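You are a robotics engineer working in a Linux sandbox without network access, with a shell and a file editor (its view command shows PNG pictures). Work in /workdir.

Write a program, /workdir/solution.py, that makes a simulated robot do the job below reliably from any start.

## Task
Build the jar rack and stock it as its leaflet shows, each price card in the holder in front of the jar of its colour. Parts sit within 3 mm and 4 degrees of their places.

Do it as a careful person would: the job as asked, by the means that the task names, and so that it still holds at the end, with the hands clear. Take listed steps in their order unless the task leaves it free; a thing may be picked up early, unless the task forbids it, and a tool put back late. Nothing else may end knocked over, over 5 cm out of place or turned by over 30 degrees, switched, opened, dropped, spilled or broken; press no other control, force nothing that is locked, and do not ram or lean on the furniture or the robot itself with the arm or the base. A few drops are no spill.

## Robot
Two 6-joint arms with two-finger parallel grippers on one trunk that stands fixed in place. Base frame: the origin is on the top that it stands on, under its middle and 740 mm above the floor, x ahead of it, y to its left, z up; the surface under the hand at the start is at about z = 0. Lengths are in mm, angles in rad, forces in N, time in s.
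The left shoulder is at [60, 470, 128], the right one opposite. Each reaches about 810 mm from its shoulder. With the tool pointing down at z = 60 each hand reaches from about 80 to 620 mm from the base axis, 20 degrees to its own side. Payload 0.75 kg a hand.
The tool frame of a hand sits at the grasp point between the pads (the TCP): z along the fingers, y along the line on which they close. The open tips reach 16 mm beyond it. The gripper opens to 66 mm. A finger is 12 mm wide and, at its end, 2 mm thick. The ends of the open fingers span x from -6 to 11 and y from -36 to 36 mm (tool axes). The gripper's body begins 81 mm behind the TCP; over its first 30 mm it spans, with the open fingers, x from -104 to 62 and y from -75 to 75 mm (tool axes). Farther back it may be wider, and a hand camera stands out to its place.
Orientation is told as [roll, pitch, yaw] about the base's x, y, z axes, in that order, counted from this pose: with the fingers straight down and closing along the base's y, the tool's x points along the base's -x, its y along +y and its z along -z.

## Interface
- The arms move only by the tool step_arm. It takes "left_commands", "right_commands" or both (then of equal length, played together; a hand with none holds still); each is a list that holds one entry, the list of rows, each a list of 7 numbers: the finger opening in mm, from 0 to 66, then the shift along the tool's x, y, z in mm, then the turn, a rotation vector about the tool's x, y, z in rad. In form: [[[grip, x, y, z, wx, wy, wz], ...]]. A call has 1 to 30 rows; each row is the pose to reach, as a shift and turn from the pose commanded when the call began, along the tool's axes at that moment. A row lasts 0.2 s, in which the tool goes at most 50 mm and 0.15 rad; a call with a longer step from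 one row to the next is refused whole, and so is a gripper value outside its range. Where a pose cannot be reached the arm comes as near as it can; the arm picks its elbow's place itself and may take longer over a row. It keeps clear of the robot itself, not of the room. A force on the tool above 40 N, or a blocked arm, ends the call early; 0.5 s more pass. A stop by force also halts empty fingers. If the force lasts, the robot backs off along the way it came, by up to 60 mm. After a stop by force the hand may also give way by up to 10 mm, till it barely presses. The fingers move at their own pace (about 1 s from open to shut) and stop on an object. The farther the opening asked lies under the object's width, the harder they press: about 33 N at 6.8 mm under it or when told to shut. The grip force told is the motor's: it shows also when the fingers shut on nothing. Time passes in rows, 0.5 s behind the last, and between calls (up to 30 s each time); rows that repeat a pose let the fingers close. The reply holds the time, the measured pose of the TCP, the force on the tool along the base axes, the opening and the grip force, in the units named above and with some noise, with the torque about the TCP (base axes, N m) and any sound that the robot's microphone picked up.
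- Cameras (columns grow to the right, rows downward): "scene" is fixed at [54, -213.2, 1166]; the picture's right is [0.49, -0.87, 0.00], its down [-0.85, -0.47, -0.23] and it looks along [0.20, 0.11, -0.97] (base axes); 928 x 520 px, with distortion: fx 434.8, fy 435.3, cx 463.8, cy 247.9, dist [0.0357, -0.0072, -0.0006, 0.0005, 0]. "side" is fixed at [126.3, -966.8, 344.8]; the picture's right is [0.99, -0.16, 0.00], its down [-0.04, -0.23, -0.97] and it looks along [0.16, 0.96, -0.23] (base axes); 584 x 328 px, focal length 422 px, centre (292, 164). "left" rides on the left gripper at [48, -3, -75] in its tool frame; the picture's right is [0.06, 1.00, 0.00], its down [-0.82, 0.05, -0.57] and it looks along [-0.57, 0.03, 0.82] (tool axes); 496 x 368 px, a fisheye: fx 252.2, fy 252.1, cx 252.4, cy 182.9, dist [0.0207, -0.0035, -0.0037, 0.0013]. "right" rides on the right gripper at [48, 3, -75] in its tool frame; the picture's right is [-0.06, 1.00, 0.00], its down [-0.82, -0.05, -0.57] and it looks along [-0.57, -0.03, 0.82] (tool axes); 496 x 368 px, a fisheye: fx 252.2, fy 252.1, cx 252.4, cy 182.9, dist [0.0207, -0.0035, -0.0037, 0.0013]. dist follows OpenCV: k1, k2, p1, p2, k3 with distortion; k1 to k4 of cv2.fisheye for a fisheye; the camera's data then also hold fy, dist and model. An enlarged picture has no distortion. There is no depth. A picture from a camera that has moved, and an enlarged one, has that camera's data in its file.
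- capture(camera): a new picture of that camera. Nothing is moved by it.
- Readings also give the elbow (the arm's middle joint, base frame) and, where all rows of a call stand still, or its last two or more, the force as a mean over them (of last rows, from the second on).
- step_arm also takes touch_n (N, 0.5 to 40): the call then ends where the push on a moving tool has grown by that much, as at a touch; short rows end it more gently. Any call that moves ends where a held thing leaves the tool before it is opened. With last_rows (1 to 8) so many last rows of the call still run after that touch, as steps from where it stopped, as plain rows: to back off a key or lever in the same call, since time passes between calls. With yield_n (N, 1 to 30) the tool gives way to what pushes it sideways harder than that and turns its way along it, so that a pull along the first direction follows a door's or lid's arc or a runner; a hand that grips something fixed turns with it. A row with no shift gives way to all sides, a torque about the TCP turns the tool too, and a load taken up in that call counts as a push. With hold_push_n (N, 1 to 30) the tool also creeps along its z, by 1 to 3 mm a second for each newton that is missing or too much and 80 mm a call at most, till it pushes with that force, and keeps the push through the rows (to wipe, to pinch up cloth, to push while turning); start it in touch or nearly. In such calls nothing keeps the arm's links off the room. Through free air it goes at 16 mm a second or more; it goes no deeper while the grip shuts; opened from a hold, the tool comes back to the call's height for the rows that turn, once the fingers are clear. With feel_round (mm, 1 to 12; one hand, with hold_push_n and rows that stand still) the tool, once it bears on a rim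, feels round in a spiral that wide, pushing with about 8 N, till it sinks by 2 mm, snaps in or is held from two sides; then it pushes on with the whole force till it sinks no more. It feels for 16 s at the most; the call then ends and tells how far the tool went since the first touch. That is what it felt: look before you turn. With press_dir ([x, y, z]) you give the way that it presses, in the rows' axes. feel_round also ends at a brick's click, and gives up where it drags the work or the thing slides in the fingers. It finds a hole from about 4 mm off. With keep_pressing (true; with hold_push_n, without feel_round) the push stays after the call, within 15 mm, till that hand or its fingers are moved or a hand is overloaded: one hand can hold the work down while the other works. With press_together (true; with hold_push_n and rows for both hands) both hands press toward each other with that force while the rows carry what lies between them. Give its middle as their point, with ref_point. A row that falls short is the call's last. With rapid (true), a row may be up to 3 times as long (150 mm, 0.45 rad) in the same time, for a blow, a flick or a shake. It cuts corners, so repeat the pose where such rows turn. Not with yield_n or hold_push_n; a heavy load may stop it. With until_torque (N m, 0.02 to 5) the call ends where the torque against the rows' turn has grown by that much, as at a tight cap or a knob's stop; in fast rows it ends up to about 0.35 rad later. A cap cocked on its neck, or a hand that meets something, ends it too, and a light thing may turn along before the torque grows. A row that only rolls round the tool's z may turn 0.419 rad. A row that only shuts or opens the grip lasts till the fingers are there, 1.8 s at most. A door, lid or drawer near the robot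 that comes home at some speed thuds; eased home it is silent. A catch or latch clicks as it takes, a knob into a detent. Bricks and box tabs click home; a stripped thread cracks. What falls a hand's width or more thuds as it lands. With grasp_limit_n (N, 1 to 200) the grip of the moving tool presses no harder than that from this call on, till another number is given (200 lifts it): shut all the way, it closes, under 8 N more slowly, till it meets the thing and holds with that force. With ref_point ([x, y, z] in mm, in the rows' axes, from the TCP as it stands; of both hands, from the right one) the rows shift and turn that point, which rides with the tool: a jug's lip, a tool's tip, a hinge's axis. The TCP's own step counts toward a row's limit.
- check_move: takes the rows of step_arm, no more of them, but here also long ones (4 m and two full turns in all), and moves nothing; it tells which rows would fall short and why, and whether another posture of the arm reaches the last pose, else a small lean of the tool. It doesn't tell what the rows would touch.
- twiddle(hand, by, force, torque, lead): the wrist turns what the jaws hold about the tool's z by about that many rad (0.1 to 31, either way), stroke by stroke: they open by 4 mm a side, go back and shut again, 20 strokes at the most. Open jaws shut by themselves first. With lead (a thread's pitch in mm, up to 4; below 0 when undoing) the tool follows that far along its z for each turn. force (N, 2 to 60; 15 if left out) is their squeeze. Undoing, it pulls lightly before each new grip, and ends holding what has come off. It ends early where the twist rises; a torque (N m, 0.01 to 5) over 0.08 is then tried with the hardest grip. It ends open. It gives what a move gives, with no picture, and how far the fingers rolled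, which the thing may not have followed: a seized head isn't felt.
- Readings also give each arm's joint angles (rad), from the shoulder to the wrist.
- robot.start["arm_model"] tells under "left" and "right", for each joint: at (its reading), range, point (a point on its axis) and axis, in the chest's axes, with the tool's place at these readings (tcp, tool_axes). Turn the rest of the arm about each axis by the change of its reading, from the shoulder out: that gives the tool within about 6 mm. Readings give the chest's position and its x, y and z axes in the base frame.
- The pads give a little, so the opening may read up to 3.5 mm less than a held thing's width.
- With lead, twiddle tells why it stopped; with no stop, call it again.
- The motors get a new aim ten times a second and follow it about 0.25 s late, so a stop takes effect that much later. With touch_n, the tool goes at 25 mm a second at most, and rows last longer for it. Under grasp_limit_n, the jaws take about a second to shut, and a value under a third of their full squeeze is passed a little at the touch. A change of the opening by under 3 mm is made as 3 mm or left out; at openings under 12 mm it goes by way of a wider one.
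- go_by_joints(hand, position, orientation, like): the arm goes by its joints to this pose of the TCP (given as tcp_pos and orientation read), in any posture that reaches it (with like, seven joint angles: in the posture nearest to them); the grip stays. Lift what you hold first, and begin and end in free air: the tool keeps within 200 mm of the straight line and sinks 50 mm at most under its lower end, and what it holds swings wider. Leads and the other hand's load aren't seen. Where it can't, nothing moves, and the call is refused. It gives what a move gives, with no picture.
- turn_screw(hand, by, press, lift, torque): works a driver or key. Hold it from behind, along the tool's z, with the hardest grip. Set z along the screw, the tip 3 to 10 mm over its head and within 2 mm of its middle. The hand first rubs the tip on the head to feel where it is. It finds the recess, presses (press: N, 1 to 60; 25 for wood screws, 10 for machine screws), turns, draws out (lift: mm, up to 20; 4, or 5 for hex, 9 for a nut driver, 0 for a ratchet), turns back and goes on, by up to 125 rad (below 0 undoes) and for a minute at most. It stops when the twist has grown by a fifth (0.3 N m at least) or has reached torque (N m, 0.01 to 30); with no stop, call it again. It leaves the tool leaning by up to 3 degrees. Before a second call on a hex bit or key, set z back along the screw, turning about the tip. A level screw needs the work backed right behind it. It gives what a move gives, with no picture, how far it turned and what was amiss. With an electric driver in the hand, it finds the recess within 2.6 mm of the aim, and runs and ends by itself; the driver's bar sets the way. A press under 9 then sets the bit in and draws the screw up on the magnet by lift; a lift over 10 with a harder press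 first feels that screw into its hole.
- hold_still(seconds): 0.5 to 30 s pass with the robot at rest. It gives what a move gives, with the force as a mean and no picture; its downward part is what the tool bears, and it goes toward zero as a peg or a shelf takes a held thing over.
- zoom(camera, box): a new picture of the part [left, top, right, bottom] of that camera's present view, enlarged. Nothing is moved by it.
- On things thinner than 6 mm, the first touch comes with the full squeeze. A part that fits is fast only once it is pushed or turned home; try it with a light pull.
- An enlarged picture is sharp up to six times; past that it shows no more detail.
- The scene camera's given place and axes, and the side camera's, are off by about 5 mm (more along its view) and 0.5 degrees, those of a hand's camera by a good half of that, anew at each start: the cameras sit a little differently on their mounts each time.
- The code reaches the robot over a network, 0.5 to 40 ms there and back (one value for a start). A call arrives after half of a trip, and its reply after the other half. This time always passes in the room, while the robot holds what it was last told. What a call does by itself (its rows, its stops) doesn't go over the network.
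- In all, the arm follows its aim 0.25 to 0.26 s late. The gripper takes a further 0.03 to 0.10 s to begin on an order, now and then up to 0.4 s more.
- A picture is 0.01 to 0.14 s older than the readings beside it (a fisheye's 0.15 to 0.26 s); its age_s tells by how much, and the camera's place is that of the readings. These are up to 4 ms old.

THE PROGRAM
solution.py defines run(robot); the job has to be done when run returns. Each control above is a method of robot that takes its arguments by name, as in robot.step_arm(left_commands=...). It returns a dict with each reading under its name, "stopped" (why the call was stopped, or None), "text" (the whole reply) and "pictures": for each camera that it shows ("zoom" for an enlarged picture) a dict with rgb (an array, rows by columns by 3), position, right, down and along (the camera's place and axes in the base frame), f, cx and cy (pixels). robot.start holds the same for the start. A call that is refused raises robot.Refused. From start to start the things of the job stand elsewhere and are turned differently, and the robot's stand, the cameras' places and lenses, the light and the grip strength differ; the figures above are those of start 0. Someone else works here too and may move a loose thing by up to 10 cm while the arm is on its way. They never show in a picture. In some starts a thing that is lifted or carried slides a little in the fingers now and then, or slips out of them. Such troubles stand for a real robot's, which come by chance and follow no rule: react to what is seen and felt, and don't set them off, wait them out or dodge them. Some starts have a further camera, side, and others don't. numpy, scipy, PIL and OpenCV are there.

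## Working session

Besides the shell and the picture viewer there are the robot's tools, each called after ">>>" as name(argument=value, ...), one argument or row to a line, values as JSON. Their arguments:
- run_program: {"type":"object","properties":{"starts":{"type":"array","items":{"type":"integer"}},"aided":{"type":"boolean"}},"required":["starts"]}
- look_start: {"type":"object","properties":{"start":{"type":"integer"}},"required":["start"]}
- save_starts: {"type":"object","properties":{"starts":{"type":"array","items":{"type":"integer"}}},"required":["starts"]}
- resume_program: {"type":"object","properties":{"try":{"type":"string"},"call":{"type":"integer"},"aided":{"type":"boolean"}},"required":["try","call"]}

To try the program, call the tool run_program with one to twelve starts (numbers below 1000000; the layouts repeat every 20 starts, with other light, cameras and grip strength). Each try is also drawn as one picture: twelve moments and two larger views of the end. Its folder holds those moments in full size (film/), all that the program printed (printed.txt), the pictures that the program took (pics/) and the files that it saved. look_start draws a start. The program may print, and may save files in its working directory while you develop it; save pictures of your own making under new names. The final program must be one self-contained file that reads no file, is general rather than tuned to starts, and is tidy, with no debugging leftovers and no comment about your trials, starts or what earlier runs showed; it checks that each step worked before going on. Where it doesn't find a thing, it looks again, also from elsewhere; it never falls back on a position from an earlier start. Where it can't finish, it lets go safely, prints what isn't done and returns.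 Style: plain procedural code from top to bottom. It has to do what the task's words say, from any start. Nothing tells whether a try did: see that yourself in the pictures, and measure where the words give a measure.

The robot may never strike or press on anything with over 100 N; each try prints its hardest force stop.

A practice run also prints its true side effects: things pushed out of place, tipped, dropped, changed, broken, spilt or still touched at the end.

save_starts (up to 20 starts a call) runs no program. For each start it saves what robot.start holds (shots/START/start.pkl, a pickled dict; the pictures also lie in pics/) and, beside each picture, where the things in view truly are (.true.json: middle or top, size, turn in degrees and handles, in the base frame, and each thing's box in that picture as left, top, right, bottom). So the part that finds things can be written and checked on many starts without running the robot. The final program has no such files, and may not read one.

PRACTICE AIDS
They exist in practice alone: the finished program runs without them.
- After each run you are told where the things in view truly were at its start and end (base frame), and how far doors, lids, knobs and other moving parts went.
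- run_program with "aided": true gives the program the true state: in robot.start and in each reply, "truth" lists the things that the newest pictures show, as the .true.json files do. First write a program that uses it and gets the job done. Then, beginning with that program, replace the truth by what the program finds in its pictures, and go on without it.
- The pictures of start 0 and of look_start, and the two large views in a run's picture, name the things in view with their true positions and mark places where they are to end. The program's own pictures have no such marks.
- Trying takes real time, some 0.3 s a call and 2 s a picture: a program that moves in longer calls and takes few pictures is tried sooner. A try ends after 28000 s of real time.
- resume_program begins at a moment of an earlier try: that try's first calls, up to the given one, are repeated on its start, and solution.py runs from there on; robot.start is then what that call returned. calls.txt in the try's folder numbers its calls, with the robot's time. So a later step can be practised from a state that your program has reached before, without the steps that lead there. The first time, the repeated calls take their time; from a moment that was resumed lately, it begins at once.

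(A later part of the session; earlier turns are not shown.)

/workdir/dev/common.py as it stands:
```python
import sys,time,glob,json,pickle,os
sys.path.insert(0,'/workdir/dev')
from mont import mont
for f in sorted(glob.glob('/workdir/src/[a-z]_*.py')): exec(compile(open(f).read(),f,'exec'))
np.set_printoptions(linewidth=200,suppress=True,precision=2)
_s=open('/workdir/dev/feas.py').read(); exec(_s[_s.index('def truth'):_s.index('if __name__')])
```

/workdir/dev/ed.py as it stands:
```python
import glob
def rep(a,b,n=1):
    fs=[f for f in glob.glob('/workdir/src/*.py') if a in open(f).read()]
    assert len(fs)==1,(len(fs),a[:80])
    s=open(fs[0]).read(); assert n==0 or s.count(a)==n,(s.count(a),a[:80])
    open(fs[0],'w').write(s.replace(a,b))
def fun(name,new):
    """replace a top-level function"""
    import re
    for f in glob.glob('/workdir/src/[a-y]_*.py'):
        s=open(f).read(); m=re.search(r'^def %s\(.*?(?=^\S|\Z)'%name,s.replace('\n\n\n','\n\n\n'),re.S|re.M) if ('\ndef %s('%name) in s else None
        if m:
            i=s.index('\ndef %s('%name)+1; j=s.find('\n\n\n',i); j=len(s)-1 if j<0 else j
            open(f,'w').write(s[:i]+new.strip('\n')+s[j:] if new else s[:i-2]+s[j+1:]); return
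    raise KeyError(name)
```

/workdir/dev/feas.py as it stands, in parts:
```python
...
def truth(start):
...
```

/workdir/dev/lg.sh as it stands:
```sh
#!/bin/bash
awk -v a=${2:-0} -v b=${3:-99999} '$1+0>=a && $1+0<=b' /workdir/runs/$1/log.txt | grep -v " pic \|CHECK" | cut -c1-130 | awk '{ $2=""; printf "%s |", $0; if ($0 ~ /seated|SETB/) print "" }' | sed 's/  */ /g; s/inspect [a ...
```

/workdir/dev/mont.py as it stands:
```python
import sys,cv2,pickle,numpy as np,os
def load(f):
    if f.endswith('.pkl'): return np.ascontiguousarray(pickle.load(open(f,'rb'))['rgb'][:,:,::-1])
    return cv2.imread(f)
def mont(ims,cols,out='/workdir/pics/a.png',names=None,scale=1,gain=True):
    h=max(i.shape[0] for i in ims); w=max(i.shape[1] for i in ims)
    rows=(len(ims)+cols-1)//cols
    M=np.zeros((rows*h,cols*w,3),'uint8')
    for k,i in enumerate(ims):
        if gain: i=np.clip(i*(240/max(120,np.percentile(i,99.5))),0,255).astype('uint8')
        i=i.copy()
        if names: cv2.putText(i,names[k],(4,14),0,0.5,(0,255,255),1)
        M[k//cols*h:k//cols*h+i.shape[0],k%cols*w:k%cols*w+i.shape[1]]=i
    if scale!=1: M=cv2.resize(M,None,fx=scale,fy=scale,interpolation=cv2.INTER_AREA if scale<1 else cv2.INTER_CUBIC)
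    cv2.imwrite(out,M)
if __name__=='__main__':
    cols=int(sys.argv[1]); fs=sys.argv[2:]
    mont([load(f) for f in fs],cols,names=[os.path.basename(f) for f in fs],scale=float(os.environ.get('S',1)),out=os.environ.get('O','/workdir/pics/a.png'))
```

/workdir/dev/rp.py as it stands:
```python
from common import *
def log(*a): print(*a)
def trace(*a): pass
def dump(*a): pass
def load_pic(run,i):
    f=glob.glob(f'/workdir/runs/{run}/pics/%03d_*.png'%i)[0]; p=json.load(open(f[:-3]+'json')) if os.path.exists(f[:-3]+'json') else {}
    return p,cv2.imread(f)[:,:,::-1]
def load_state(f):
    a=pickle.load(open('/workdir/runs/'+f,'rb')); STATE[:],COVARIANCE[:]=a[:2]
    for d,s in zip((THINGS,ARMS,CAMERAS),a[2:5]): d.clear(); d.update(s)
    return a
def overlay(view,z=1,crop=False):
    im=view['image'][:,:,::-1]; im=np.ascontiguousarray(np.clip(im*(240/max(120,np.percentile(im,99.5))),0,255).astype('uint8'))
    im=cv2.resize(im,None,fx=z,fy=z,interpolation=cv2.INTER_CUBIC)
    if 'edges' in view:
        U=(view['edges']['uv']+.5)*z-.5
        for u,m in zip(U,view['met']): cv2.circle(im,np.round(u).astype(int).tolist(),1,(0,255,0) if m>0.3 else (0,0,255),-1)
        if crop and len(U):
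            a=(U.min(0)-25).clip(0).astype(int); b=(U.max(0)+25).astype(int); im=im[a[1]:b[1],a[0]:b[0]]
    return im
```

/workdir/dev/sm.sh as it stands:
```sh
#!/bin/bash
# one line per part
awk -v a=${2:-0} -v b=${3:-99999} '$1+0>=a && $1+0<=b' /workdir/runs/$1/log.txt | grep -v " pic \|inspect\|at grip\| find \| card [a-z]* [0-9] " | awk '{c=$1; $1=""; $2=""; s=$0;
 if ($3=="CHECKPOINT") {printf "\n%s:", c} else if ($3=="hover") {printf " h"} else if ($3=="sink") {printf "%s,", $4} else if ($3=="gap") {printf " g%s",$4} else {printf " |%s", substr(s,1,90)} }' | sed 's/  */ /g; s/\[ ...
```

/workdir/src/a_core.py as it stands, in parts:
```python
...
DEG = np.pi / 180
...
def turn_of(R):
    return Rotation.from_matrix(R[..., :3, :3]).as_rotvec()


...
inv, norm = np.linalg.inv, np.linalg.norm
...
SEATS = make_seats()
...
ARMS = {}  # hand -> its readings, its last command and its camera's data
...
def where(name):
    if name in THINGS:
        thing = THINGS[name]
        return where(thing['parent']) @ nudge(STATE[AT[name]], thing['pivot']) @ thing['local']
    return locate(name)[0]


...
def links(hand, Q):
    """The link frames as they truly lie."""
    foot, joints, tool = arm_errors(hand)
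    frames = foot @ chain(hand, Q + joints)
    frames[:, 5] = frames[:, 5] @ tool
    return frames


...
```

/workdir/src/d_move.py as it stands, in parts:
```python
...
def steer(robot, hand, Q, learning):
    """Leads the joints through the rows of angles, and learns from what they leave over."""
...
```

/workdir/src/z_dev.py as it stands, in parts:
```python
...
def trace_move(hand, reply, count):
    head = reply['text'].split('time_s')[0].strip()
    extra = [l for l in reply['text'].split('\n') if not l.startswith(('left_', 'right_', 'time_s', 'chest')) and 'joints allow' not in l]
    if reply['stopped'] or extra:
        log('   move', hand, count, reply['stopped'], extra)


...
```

```bash
cd /workdir; PYTHONPATH=dev python3 - <<'E'
from ed import *
rep("and 'joints allow' not in l]","and 'joints allow' not in l and 'stops so far' not in l]")
E
sed -i 's/grep -v " pic /grep -v "move.*stops so far\\| pic /' dev/sm.sh dev/lg.sh
cat > dev/th.py <<'E'
import sys,pickle
run,key=sys.argv[1:3]; a,b=(map(int,sys.argv[3:5]) if len(sys.argv)>3 else (0,9999))
last=None; out=[]
for c,n,tr in pickle.load(open('/workdir/runs/%s/truth.pkl'%run,'rb')):
    v=[([int(u) for u in x['centre']],int(x['yaw']),x['tilt']) for x in tr if key in x['name']]
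    if v and v!=last and a<=c<=b: out.append('%d:%s'%(c,str(v)[1:-1].replace(' ','')))
    last=v or last
print(' '.join(out))
E
python3 dev/th.py 023_start1 "green price" 510 800; python3 dev/th.py 023_start1 "base" 0 800;  python3 dev/th.py 023_start2 "yellow sweet" 0 800; python3 dev/th.py 023_start6 "shelf" 190 225; awk '$1>=196 && $1<=210' runs/023_start6/log.txt | cut -c1-180; dev/sm.sh 023_start2 | cut -c1-260
```

```text
511:([179,-14,84],-174,1) 512:([179,-14,84],-174,0) 513:([180,-13,87],-174,0) 514:([179,-14,86],-174,0) 515:([179,-14,78],-174,0) 516:([179,-14,76],-174,0) 518:([179,-14,73],-174,0) 701:([178,-17,73],-174,5) 739:([179,-17,73],-174,5) 740:([179,-16,73],-175,5)
1:([257,-76,15],-174,0)
1:([198,-248,30],-125,0) 646:([198,-249,30],-125,0) 647:([198,-250,30],-130,0) 648:([198,-249,90],-130,0) 649:([370,15,271],-108,30) 650:([262,15,131],-107,2) 652:([262,14,131],-107,2) 653:([261,14,130],-107,2) 657:([260,7,132],-107,6) 659:([260,7,131],-107,6) 660:([260,8,132],-107,6) 662:([260,10,135],-107,5) 667:([259,8,132],-107,6)
190:([152,-132,57],-75,0),([140,228,9],-89,0) 208:([152,-132,57],-75,0),([179,228,9],-86,0)
 196  342 CHECKPOINT
 197  343    pic 68 scene f470 base 0.74/59 panelst 0.77/45 panel1 0.65/12 panel2 0.50/3 signst 0.50/22 sign 0.31/42 shelf1 0.37/38 shelf2 0.86/4
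 197  343 plan shelf 2 2.22 left [-2.7  0.  16.5]
 200  350    pic 69 left f261 base 0.85/81 panel1 0.93/4 panel2 0.91/30 cardst 0.77/4 sign 0.91/5 shelf1 0.79/13 shelf2 0.90/133 redcard 0.46/4
 201  351    pic 70 scene f2086 base 0.85/26 panel2 0.75/9 shelf1 0.80/29 shelf2 0.93/100
 201  351 inspect shelf 2 [0.9, 233.6] [0.7 0.5 0.6]
 203  353    pic 71 left f252 base 0.86/75 panel2 0.87/30 cardst 0.79/5 sign 0.71/4 shelf1 0.74/22 shelf2 0.86/128 redcard 0.46/4
 204  354    pic 72 scene f2089 base 0.83/23 panel2 0.43/9 shelf1 0.80/23 shelf2 0.93/98
 204  354 inspect shelf 2 [0.9, 225.6] [0.7 0.5 0.6]
 207  357    move left 3 stopped in row 4 (left hand): the force on the tool passed its limit at 41 N (the readings are from after the stop); the commanded pose is now the measured
 207  357 SETBACK the left hand was stopped on its way steer
 208  363    move left 29 None ['stops so far: 1, the hardest at 41 N']
 209  365    move left 2 None ['stops so far: 1, the hardest at 41 N']
 | missing []
57: | plan panel 2 1.61 left [0. 15.7 75.6] g7.0 h11.9,5.8,0.9, | S 0.89 186.00 [0.3 -0. 0.1] [0.2 0.1 0.2]
96: | plan panel 1 0.56 left [0. 17.3 76.5] g7.0 h11.3,3.6,0.0, | S 0.90 143.20 [-0.1 0.1 -0.] [0. 0.5 -1.5]
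133: | plan shelf 1 0.82 left [0. 0. 17.] g57.2 h10.0,3.3,0.8, | S 0.89 429.00 [0.2 0. 0.1] [-1. 0.4 0.5]
175: | plan shelf 2 1.13 left [0.9 0. 16.9] g57.2 h8.4,1.3,0.8, | S 0.87 447.80 [0. 0.1 0.1] [-0.3 0.2 0.8]
216: | plan sign 1.45 right [3.5 0. 44.1] g2.9 h28.2,21.7,16.5,12.2, h6.0,0.0, | S .88 320.40 [0.8 0.2 0.1] [-0.7 0. -0.5]
260: | plan purple card 2.89 right [0. 0. 41.] g0.4 h8.0,6.3, | S 0.76 139.00 [0.4 -0. -0.2] [0.1 -0.1 0.4]
302: | plan pink card 2.78 right [0. 0. 41.] g0.4 h4.2, | S 0.83 106.20 [-0.2 0.2 0.2] [0.2 -0. -0.]
339: | plan blue card 3.45 right [0. 0. 41.] g0.4 h5.2, | S 0.82 84.80 [-3.5 -0.5 -0.1] [0.3 0. 0.6] | plan blue card 5.33 left [0. 0. 45.] g0.4 | S 0.75 165.40 [0.6 0.1 0.] [0.3 -0.1 0.4]
393: | plan red card 2.16 right [1.8 0. 31.8] g0.4 h4.8, | S 0.88 67.80 [-0.1 -0.4 0.3] [-0.2 -0.1 -0.1]
425: | plan yellow card 2.20 right [0. 0. 32.] g0.4 h8.8,5.4, | S 0.84 116.80 [-0.1 -0.2 -0.2] [-0.3 0.2 0.1]
463: | plan green card 2.32 right [-1.8 0. 31.8] g0.4 h5.4, | S 0.52 99.40 [-0.6 -0.3 0.1] [-0.4 -0.1 -0.3]
504: | plan purple jar 0.88 right [0. 0. 56.] g39.6 h0.6, | S 0.80 69.00 [2.2 0.4 -0.1] [-0.8 0.7 0.9]
534: | plan pink jar 0.56 right [0. 0. 56.] g39.6 h2.0,0.2, | S 0.83 69.20 [1.1 0.2 0.] [0.5 -0.1 0.5]
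565: | plan blue jar 0.92 right [0. 0. 56.] g39.6 h2.1,0.7, | S 0.82 66.40 [1.1 0.2 -0.] [0.8 -0.5 -0.1]
599: | plan red jar 0.78 right [0.5 -0.8 55.9] g39.6 h1.2,-0.4, | S 0.87 68.00 [2.1 0.4 0.] [-0.3 1.3 -0.]
633: | plan yellow jar 1.37 right [0. 0. 56.] g39.6 | SETBACK the yellow jar is not where it should be in the hand deliver | SETBACK the yellow jar is not where it should be in the hand deliver | SETBACK the yellow jar is not where it should be in the hand del
```

```bash
cd /workdir; awk '$1>=636 && $1<=660' runs/023_start2/log.txt | sed 's/\(base\|panel[12]\|sign\|[a-z]*st\|[a-z]*card\) [0-9.]*\/[0-9]* *//g' | cut -c1-150
```

```text
 638  991    pic 226 right f403 yellowjar 0.90/43
 639  992    pic 227 scene f3572 shelf2 0.78/25 purplejar 0.69/26 pinkjar 0.90/12 yellowjar 0.82/10 greenjar 0.81/14
 639  992 inspect yellow jar [0.9, 53.0] [0.6 0.3 0.5]
 641  993    pic 228 right f324 yellowjar 0.82/40
 642  994    pic 229 scene f3576 shelf2 0.81/24 purplejar 0.71/26 pinkjar 0.93/10 yellowjar 0.85/9 greenjar 0.70/14
 642  994 inspect yellow jar [0.8, 48.6] [0.6 0.2 0.4]
 645  997 at grip yellow jar [-0.2 -0.1  0. ] [ 0.  -0.1  0.2]
 646  998 gap 39.6
 651 1011    pic 230 left f1246 shelf1 0.78/83 shelf2 0.84/61 pinkjar 0.73/11 redjar 0.91/22 yellowjar 0.00/8 
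 652 1012    pic 231 right f268 shelf1 0.70/59 shelf2 0.53/37 pinkjar 0.80/31 redjar 0.67/7 yellowjar 0.06/23 
 654 1016    pic 232 left f1073 shelf1 0.69/32 shelf2 0.67/70 purplejar 0.90/7 pinkjar 0.89/14 redjar 0.90/18 yellowjar 0.48/12 
 654 1016 inspect yellow jar [0.2, 42.8] [1.9 3.4 1.2]
 654 1016 SETBACK the yellow jar is not where it should be in the hand deliver
 655 1018    pic 233 scene f595 shelf1 0.67/80 shelf2 0.62/39 
 656 1019    pic 234 scene f3057 shelf1 0.78/275 shelf2 0.77/125 bluejar 0.85/15 redjar 0.76/21 
 658 1022    pic 235 left f1085 shelf1 0.85/32 shelf2 0.62/67 purplejar 0.78/7 pinkjar 0.93/14 redjar 0.91/21 yellowjar 0.07/14 
 659 1023    pic 236 right f302 shelf1 0.72/51 shelf2 0.55/55 pinkjar 0.74/33 redjar 0.75/20 yellowjar 0.04/25 
 659 1023 inspect yellow jar [0.0, 38.8] [3.3 9.9 4. ]
 659 1023 SETBACK the yellow jar is not where it should be in the hand deliver
 660 1025    pic 237 scene f595 shelf1 0.67/68 shelf2 0.57/39 
```

```bash
cd /workdir/runs/023_start2; S=1 python3 ../../dev/mont.py 3 v228.jpg v230.jpg v231.jpg v232.jpg v235.jpg v236.jpg
```

```text
(no output)
```

View /workdir/pics/a.png

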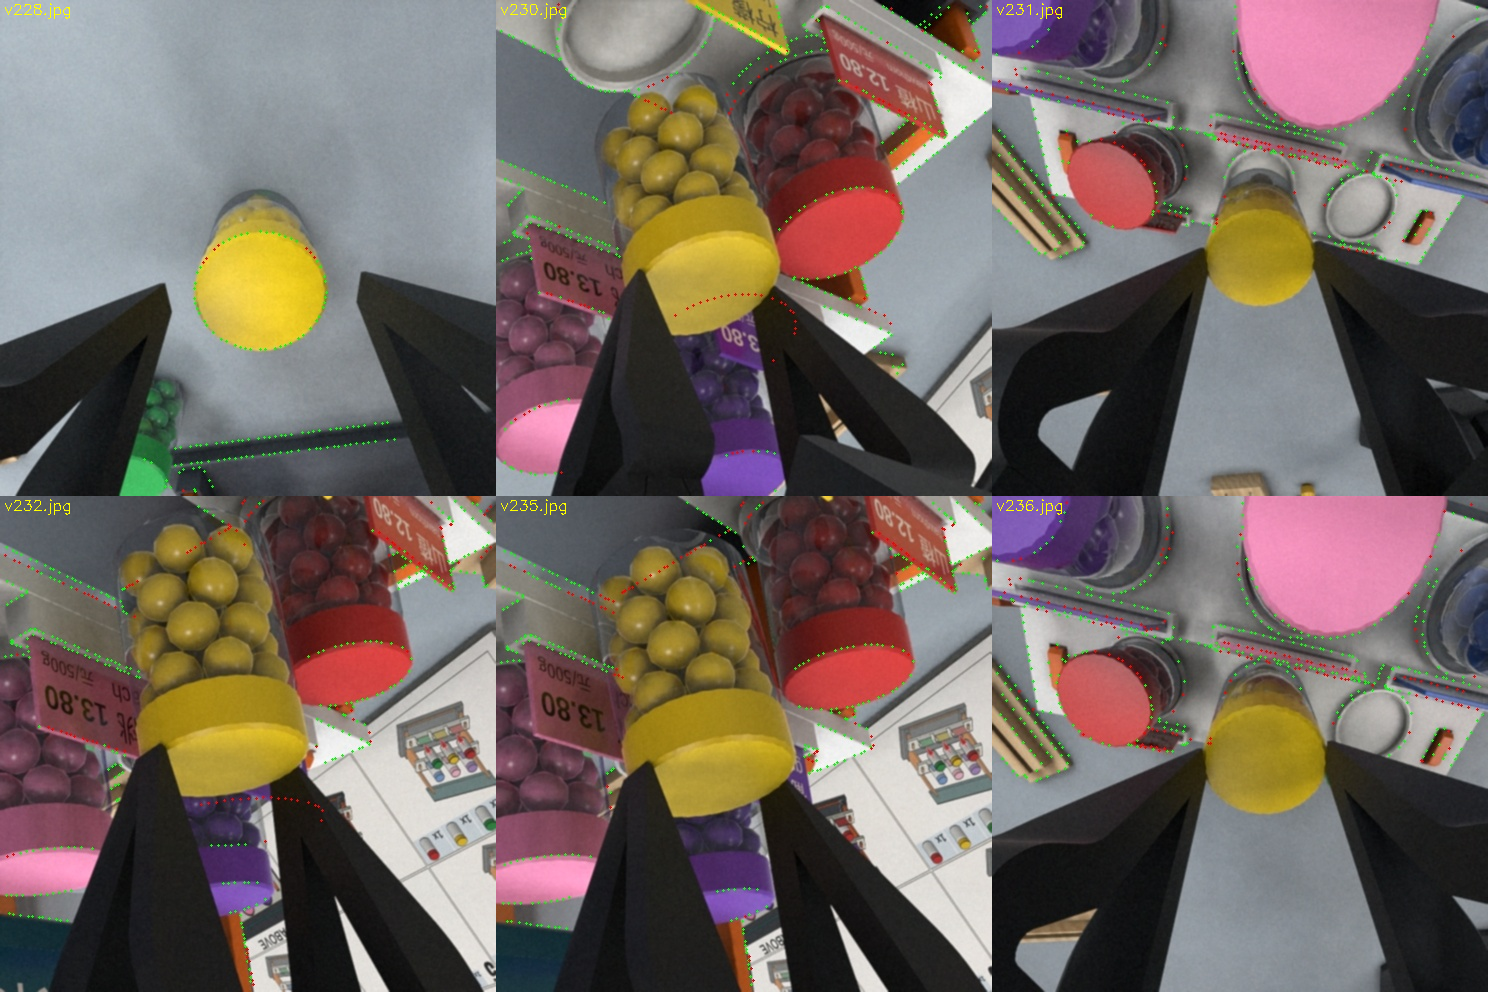

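```bash
cd /workdir; cat > /tmp/f.py <<'E'
import sys; sys.path.insert(0,'/workdir/dev')
from rp import *
import re
for run in ('023_start1','023_start6','023_start2'):
    T=pickle.load(open('runs/%s/truth.pkl'%run,'rb'))
    cur=None
    for l in open('runs/%s/log.txt'%run):
        w=l.split()
        if len(w)>4 and w[2]=='plan': cur=w[3]+' '+w[4]
        if len(w)>3 and w[2] in('hover','sink') and 'jar' in cur and 'blue' not in cur:
            c=int(w[0]); tr=[t for t in T if t[0]<=c][-1][2]
            j=[x for x in tr if x['name']==cur.split()[0]+' sweet jar']; sh=[x['centre'][:2] for x in tr if x['name']=='jar shelf']
            print(run[-1],c,cur,' '.join(w[2:]),j and (j[0]['centre'],j[0]['tilt']),sh)
E
python3 /tmp/f.py | sed 's/\.0\([],]\)/\1/g'; awk '$1>=690 && $1<=706' runs/023_start1/log.txt | sed 's/\(base\|panel[12]\|sign\|[a-z]*st\|[a-z]*card\) [0-9.]*\/[0-9]* *//g' | cut -c1-150
cat > /tmp/g.py <<'E'
import sys; sys.path.insert(0,'/workdir/dev')
from rp import *
load_state('023_start6/s073.pkl'); load_state('023_start6/s072.pkl')
for r in pickle.load(open('runs/023_start6/steer.pkl','rb')):
    if 201<=r[6]<=206: print(r[6],'from',links(r[0],r[1])[0,5,:3,3],'want',links(r[0],r[2][-1])[0,5,:3,3],'aim',links(r[0],r[3])[0,5,:3,3],'got',links(r[0],r[7])[0,5,:3,3] if len(r)>7 else None)
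for s,cs in ((33,(125,128)),):
  n=[int(l.split()[3]) for l in open('runs/023_start0/log.txt') if ' pic ' in l and int(l.split()[0])>129][0]
  load_state('023_start0/s%03d.pkl'%n)
  seat=where('base')@SEATS['panel 1'][1]
  for r in pickle.load(open('runs/023_start0/steer.pkl','rb')):
    if 125<=r[6]<=127 or 141<=r[6]<=143:
        ARMS['left']['q']=r[7]; E=inv(seat)@where('panel 1'); ARMS['left']['q']=r[2][-1]; W=inv(seat)@where('panel 1')
        print(r[6]+1,turn_of(E)/DEG,E[:3,3],'want',W[:3,3],r[7])
E
python3 /tmp/g.py
```

```text
1 550 purple jar hover 9.2 [ 0.4 -0.3] ([331, -93, 149], 1) [[259, -95], [253, -31]]
1 551 purple jar sink 0.8 [ 0.3 -1.1] ([331, -94, 140], 1) [[259, -95], [253, -31]]
1 583 pink jar hover 9.3 [-0.1 0.2] ([260, -101, 149], 1) [[259, -95], [253, -31]]
1 584 pink jar sink 1.2 [-0.1 0.7] ([259, -101, 141], 0) [[259, -96], [253, -31]]
1 660 red jar hover 8.9 [ 0.5 -0.3] ([324, -29, 95], 1) [[259, -96], [253, -31]]
1 661 red jar sink 0.2 [-0. 1.6] ([324, -30, 86], 1) [[259, -96], [253, -32]]
1 700 yellow jar hover 9.7 [0.3 0.5] ([254, -37, 96], 1) [[259, -96], [252, -32]]
1 701 yellow jar sink 0.3 [ 0.9 -1.1] ([252, -38, 86], 1) [[259, -96], [252, -33]]
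1 738 green jar hover 9.1 [ 0.2 -0.3] ([181, -45, 95], 1) [[259, -96], [252, -33]]
1 739 green jar sink 1.8 [-0.3 0.7] ([181, -44, 88], 1) [[259, -96], [252, -33]]
1 740 green jar sink -0.2 [-0.5 1.3] ([181, -43, 86], 1) [[259, -96], [252, -32]]
6 553 purple jar hover 9.1 [ 0.4 -0.1] ([202, -44, 151], 1) [[152, -131], [214, -115]]
6 554 purple jar sink 1.6 [ 0.8 -0.4] ([202, -44, 143], 1) [[152, -131], [214, -115]]
6 555 purple jar sink -1.2 [-0.3 -0.4] ([201, -44, 140], 1) [[152, -131], [214, -115]]
6 579 purple jar hover 8.9 [-0.1 -0.3] ([201, -44, 149], 1) [[152, -131], [214, -115]]
6 580 purple jar sink 0.7 [ 0. -0.4] ([201, -44, 141], 1) [[152, -131], [214, -115]]
6 613 pink jar hover 9.3 [-0.7 -0.1] ([219, -113, 149], 1) [[152, -131], [214, -115]]
6 614 pink jar sink 2.5 [-0.1 -0.2] ([219, -113, 142], 2) [[152, -131], [214, -115]]
6 615 pink jar sink 0.6 [-0.2 0.1] ([219, -113, 141], 2) [[152, -131], [214, -114]]
6 679 red jar hover 8.9 [-0.6 -0.3] ([139, -60, 95], 2) [[152, -131], [214, -115]]
6 680 red jar sink 1.1 [0.5 0.4] ([138, -60, 88], 1) [[152, -131], [214, -115]]
6 705 red jar hover 9.0 [ 0.3 -0.3] ([138, -61, 96], 3) [[152, -131], [214, -115]]
6 706 red jar sink 1.0 [ 1.2 -0.3] ([138, -61, 88], 3) [[152, -132], [214, -115]]
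6 738 yellow jar hover 9.0 [-0.4 -0.6] ([156, -131, 95], 4) [[152, -132], [214, -115]]
6 739 yellow jar sink 3.0 [1.1 0.1] ([155, -130, 89], 4) [[152, -132], [214, -115]]
6 740 yellow jar sink 1.0 [ 1.2 -1.5] ([157, -130, 87], 4) [[152, -132], [214, -115]]
6 763 yellow jar hover 8.6 [-0.4 -0.2] ([157, -130, 95], 1) [[152, -132], [214, -115]]
6 764 yellow jar sink 0.1 [ 0.2 -0. ] ([157, -130, 86], 2) [[152, -132], [214, -114]]
6 795 green jar hover 8.3 [-0. 0.] ([176, -200, 94], 1) [[152, -131], [214, -115]]
6 796 green jar sink 1.0 [ 0.5 -0.6] ([177, -199, 86], 2) [[152, -131], [214, -115]]
2 525 purple jar hover 9.2 [0.5 0.4] ([302, -72, 149], 0) [[237, -40], [262, 20]]
2 526 purple jar sink 0.6 [-0.4 0.2] ([302, -71, 140], 1) [[237, -40], [262, 20]]
2 556 pink jar hover 9.5 [0.2 0.3] ([235, -44, 149], 1) [[237, -39], [262, 20]]
2 557 pink jar sink 2.0 [-1.1 0.4] ([234, -44, 142], 1) [[237, -39], [262, 20]]
2 558 pink jar sink 0.2 [-0.5 1.3] ([235, -43, 140], 0) [[238, -40], [262, 20]]
2 623 red jar hover 9.0 [-0.2 -0.6] ([325, -13, 95], 2) [[237, -39], [262, 20]]
2 624 red jar sink 1.2 [0.4 1.5] ([327, -12, 88], 1) [[237, -39], [262, 20]]
2 625 red jar sink -0.4 [-0.3 1.1] ([326, -12, 86], 1) [[237, -39], [262, 20]]
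 691 1086    pic 229 right f282 shelf1 0.88/74 shelf2 0.48/87 pinkjar 0.77/16 redjar 0.70/8 yellowjar 0.79/39 
 693 1093    pic 230 left f1464 shelf2 0.68/99 purplejar 0.87/12 pinkjar 0.88/25 bluejar 0.67/4 redjar 0.85/8 yellowjar 0.90/23 greenjar 0.92/11 
 693 1093 inspect yellow jar [0.8, 62.8] [0.4 0.5 0.2]
 695 1097    pic 231 left f1399 shelf1 0.75/120 shelf2 0.62/39 redjar 0.89/12 yellowjar 0.54/11 
 696 1098    pic 232 right f288 shelf1 0.90/68 shelf2 0.37/100 redjar 0.92/4 yellowjar 0.81/38 
 696 1098 inspect yellow jar [0.7, 49.0] [0.3 0.4 0.1]
 700 1102   hover 9.7 [0.3 0.5]
 701 1104   sink 0.3 [ 0.9 -1.1]
 706 1109    pic 233 left f1385 shelf1 0.83/160 shelf2 0.69/119 redjar 0.86/13 yellowjar 0.92/41 
201 from [140.5  249.52  58.11] want [141.25 240.93  36.82] aim [140.9  240.35  37.17] got [140.8  240.82  35.98]
204 from [140.8  240.82  35.98] want [141.36 233.75  21.2 ] aim [141.15 233.32  21.91] got [140.22 234.06  20.86]
205 from [140.22 234.06  20.86] want [141.25 231.96  16.55] aim [144.98 227.38  20.54] got [140.47 233.02  18.77]
206 from [140.47 233.02  18.77] want [141.23 231.99  16.54] aim [143.62 228.42  17.83] got None
126 [-0.2  -0.   -0.03] [ 0.04 -0.57 17.91] want [-0.21 -0.29 18.83] [ 1.39 -0.05  2.08  0.18  0.78  2.61]
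127 [0.54 0.01 0.12] [-0.9   0.86 12.82] want [-0.2  -0.25  8.86] [ 1.38 -0.05  2.1   0.2   0.75  2.6 ]
128 [0.94 0.33 0.15] [-1.79  1.42 12.49] want [-0.17 -0.2   3.99] [ 1.38 -0.05  2.11  0.2   0.74  2.6 ]
142 [ 0.6   0.48 -0.1 ] [-1.08  1.18 17.97] want [-1.31  0.7  18.82] [ 1.39 -0.06  2.09  0.18  0.76  2.61]
143 [ 0.6   0.65 -0.13] [-1.29  0.94 12.56] want [-1.3   0.73  9.01] [ 1.39 -0.05  2.1   0.18  0.74  2.6 ]
144 [ 1.06  0.75 -0.01] [-2.09  1.75 12.24] want [-1.28  0.76  3.6 ] [ 1.39 -0.06  2.11  0.19  0.73  2.6 ]
```

```bash
cd /workdir; ls; wc -l src/*.py; ls runs | tail -8
```

```text
dev
pics
runs
s001.pkl
s002.pkl
s003.pkl
s004.pkl
s005.pkl
s006.pkl
shots
solution.py
src
start0
v001.jpg
v002.jpg
v003.jpg
v004.jpg
v005.jpg
v006.jpg
  355 src/a_core.py
  322 src/b_see.py
  261 src/c_plan.py
  141 src/d_move.py
  220 src/e_look.py
  274 src/f_job.py
   94 src/z_dev.py
 1667 total
019_start6
020_start2
021_start2
022_start2
023_start0
023_start1
023_start2
023_start6
```

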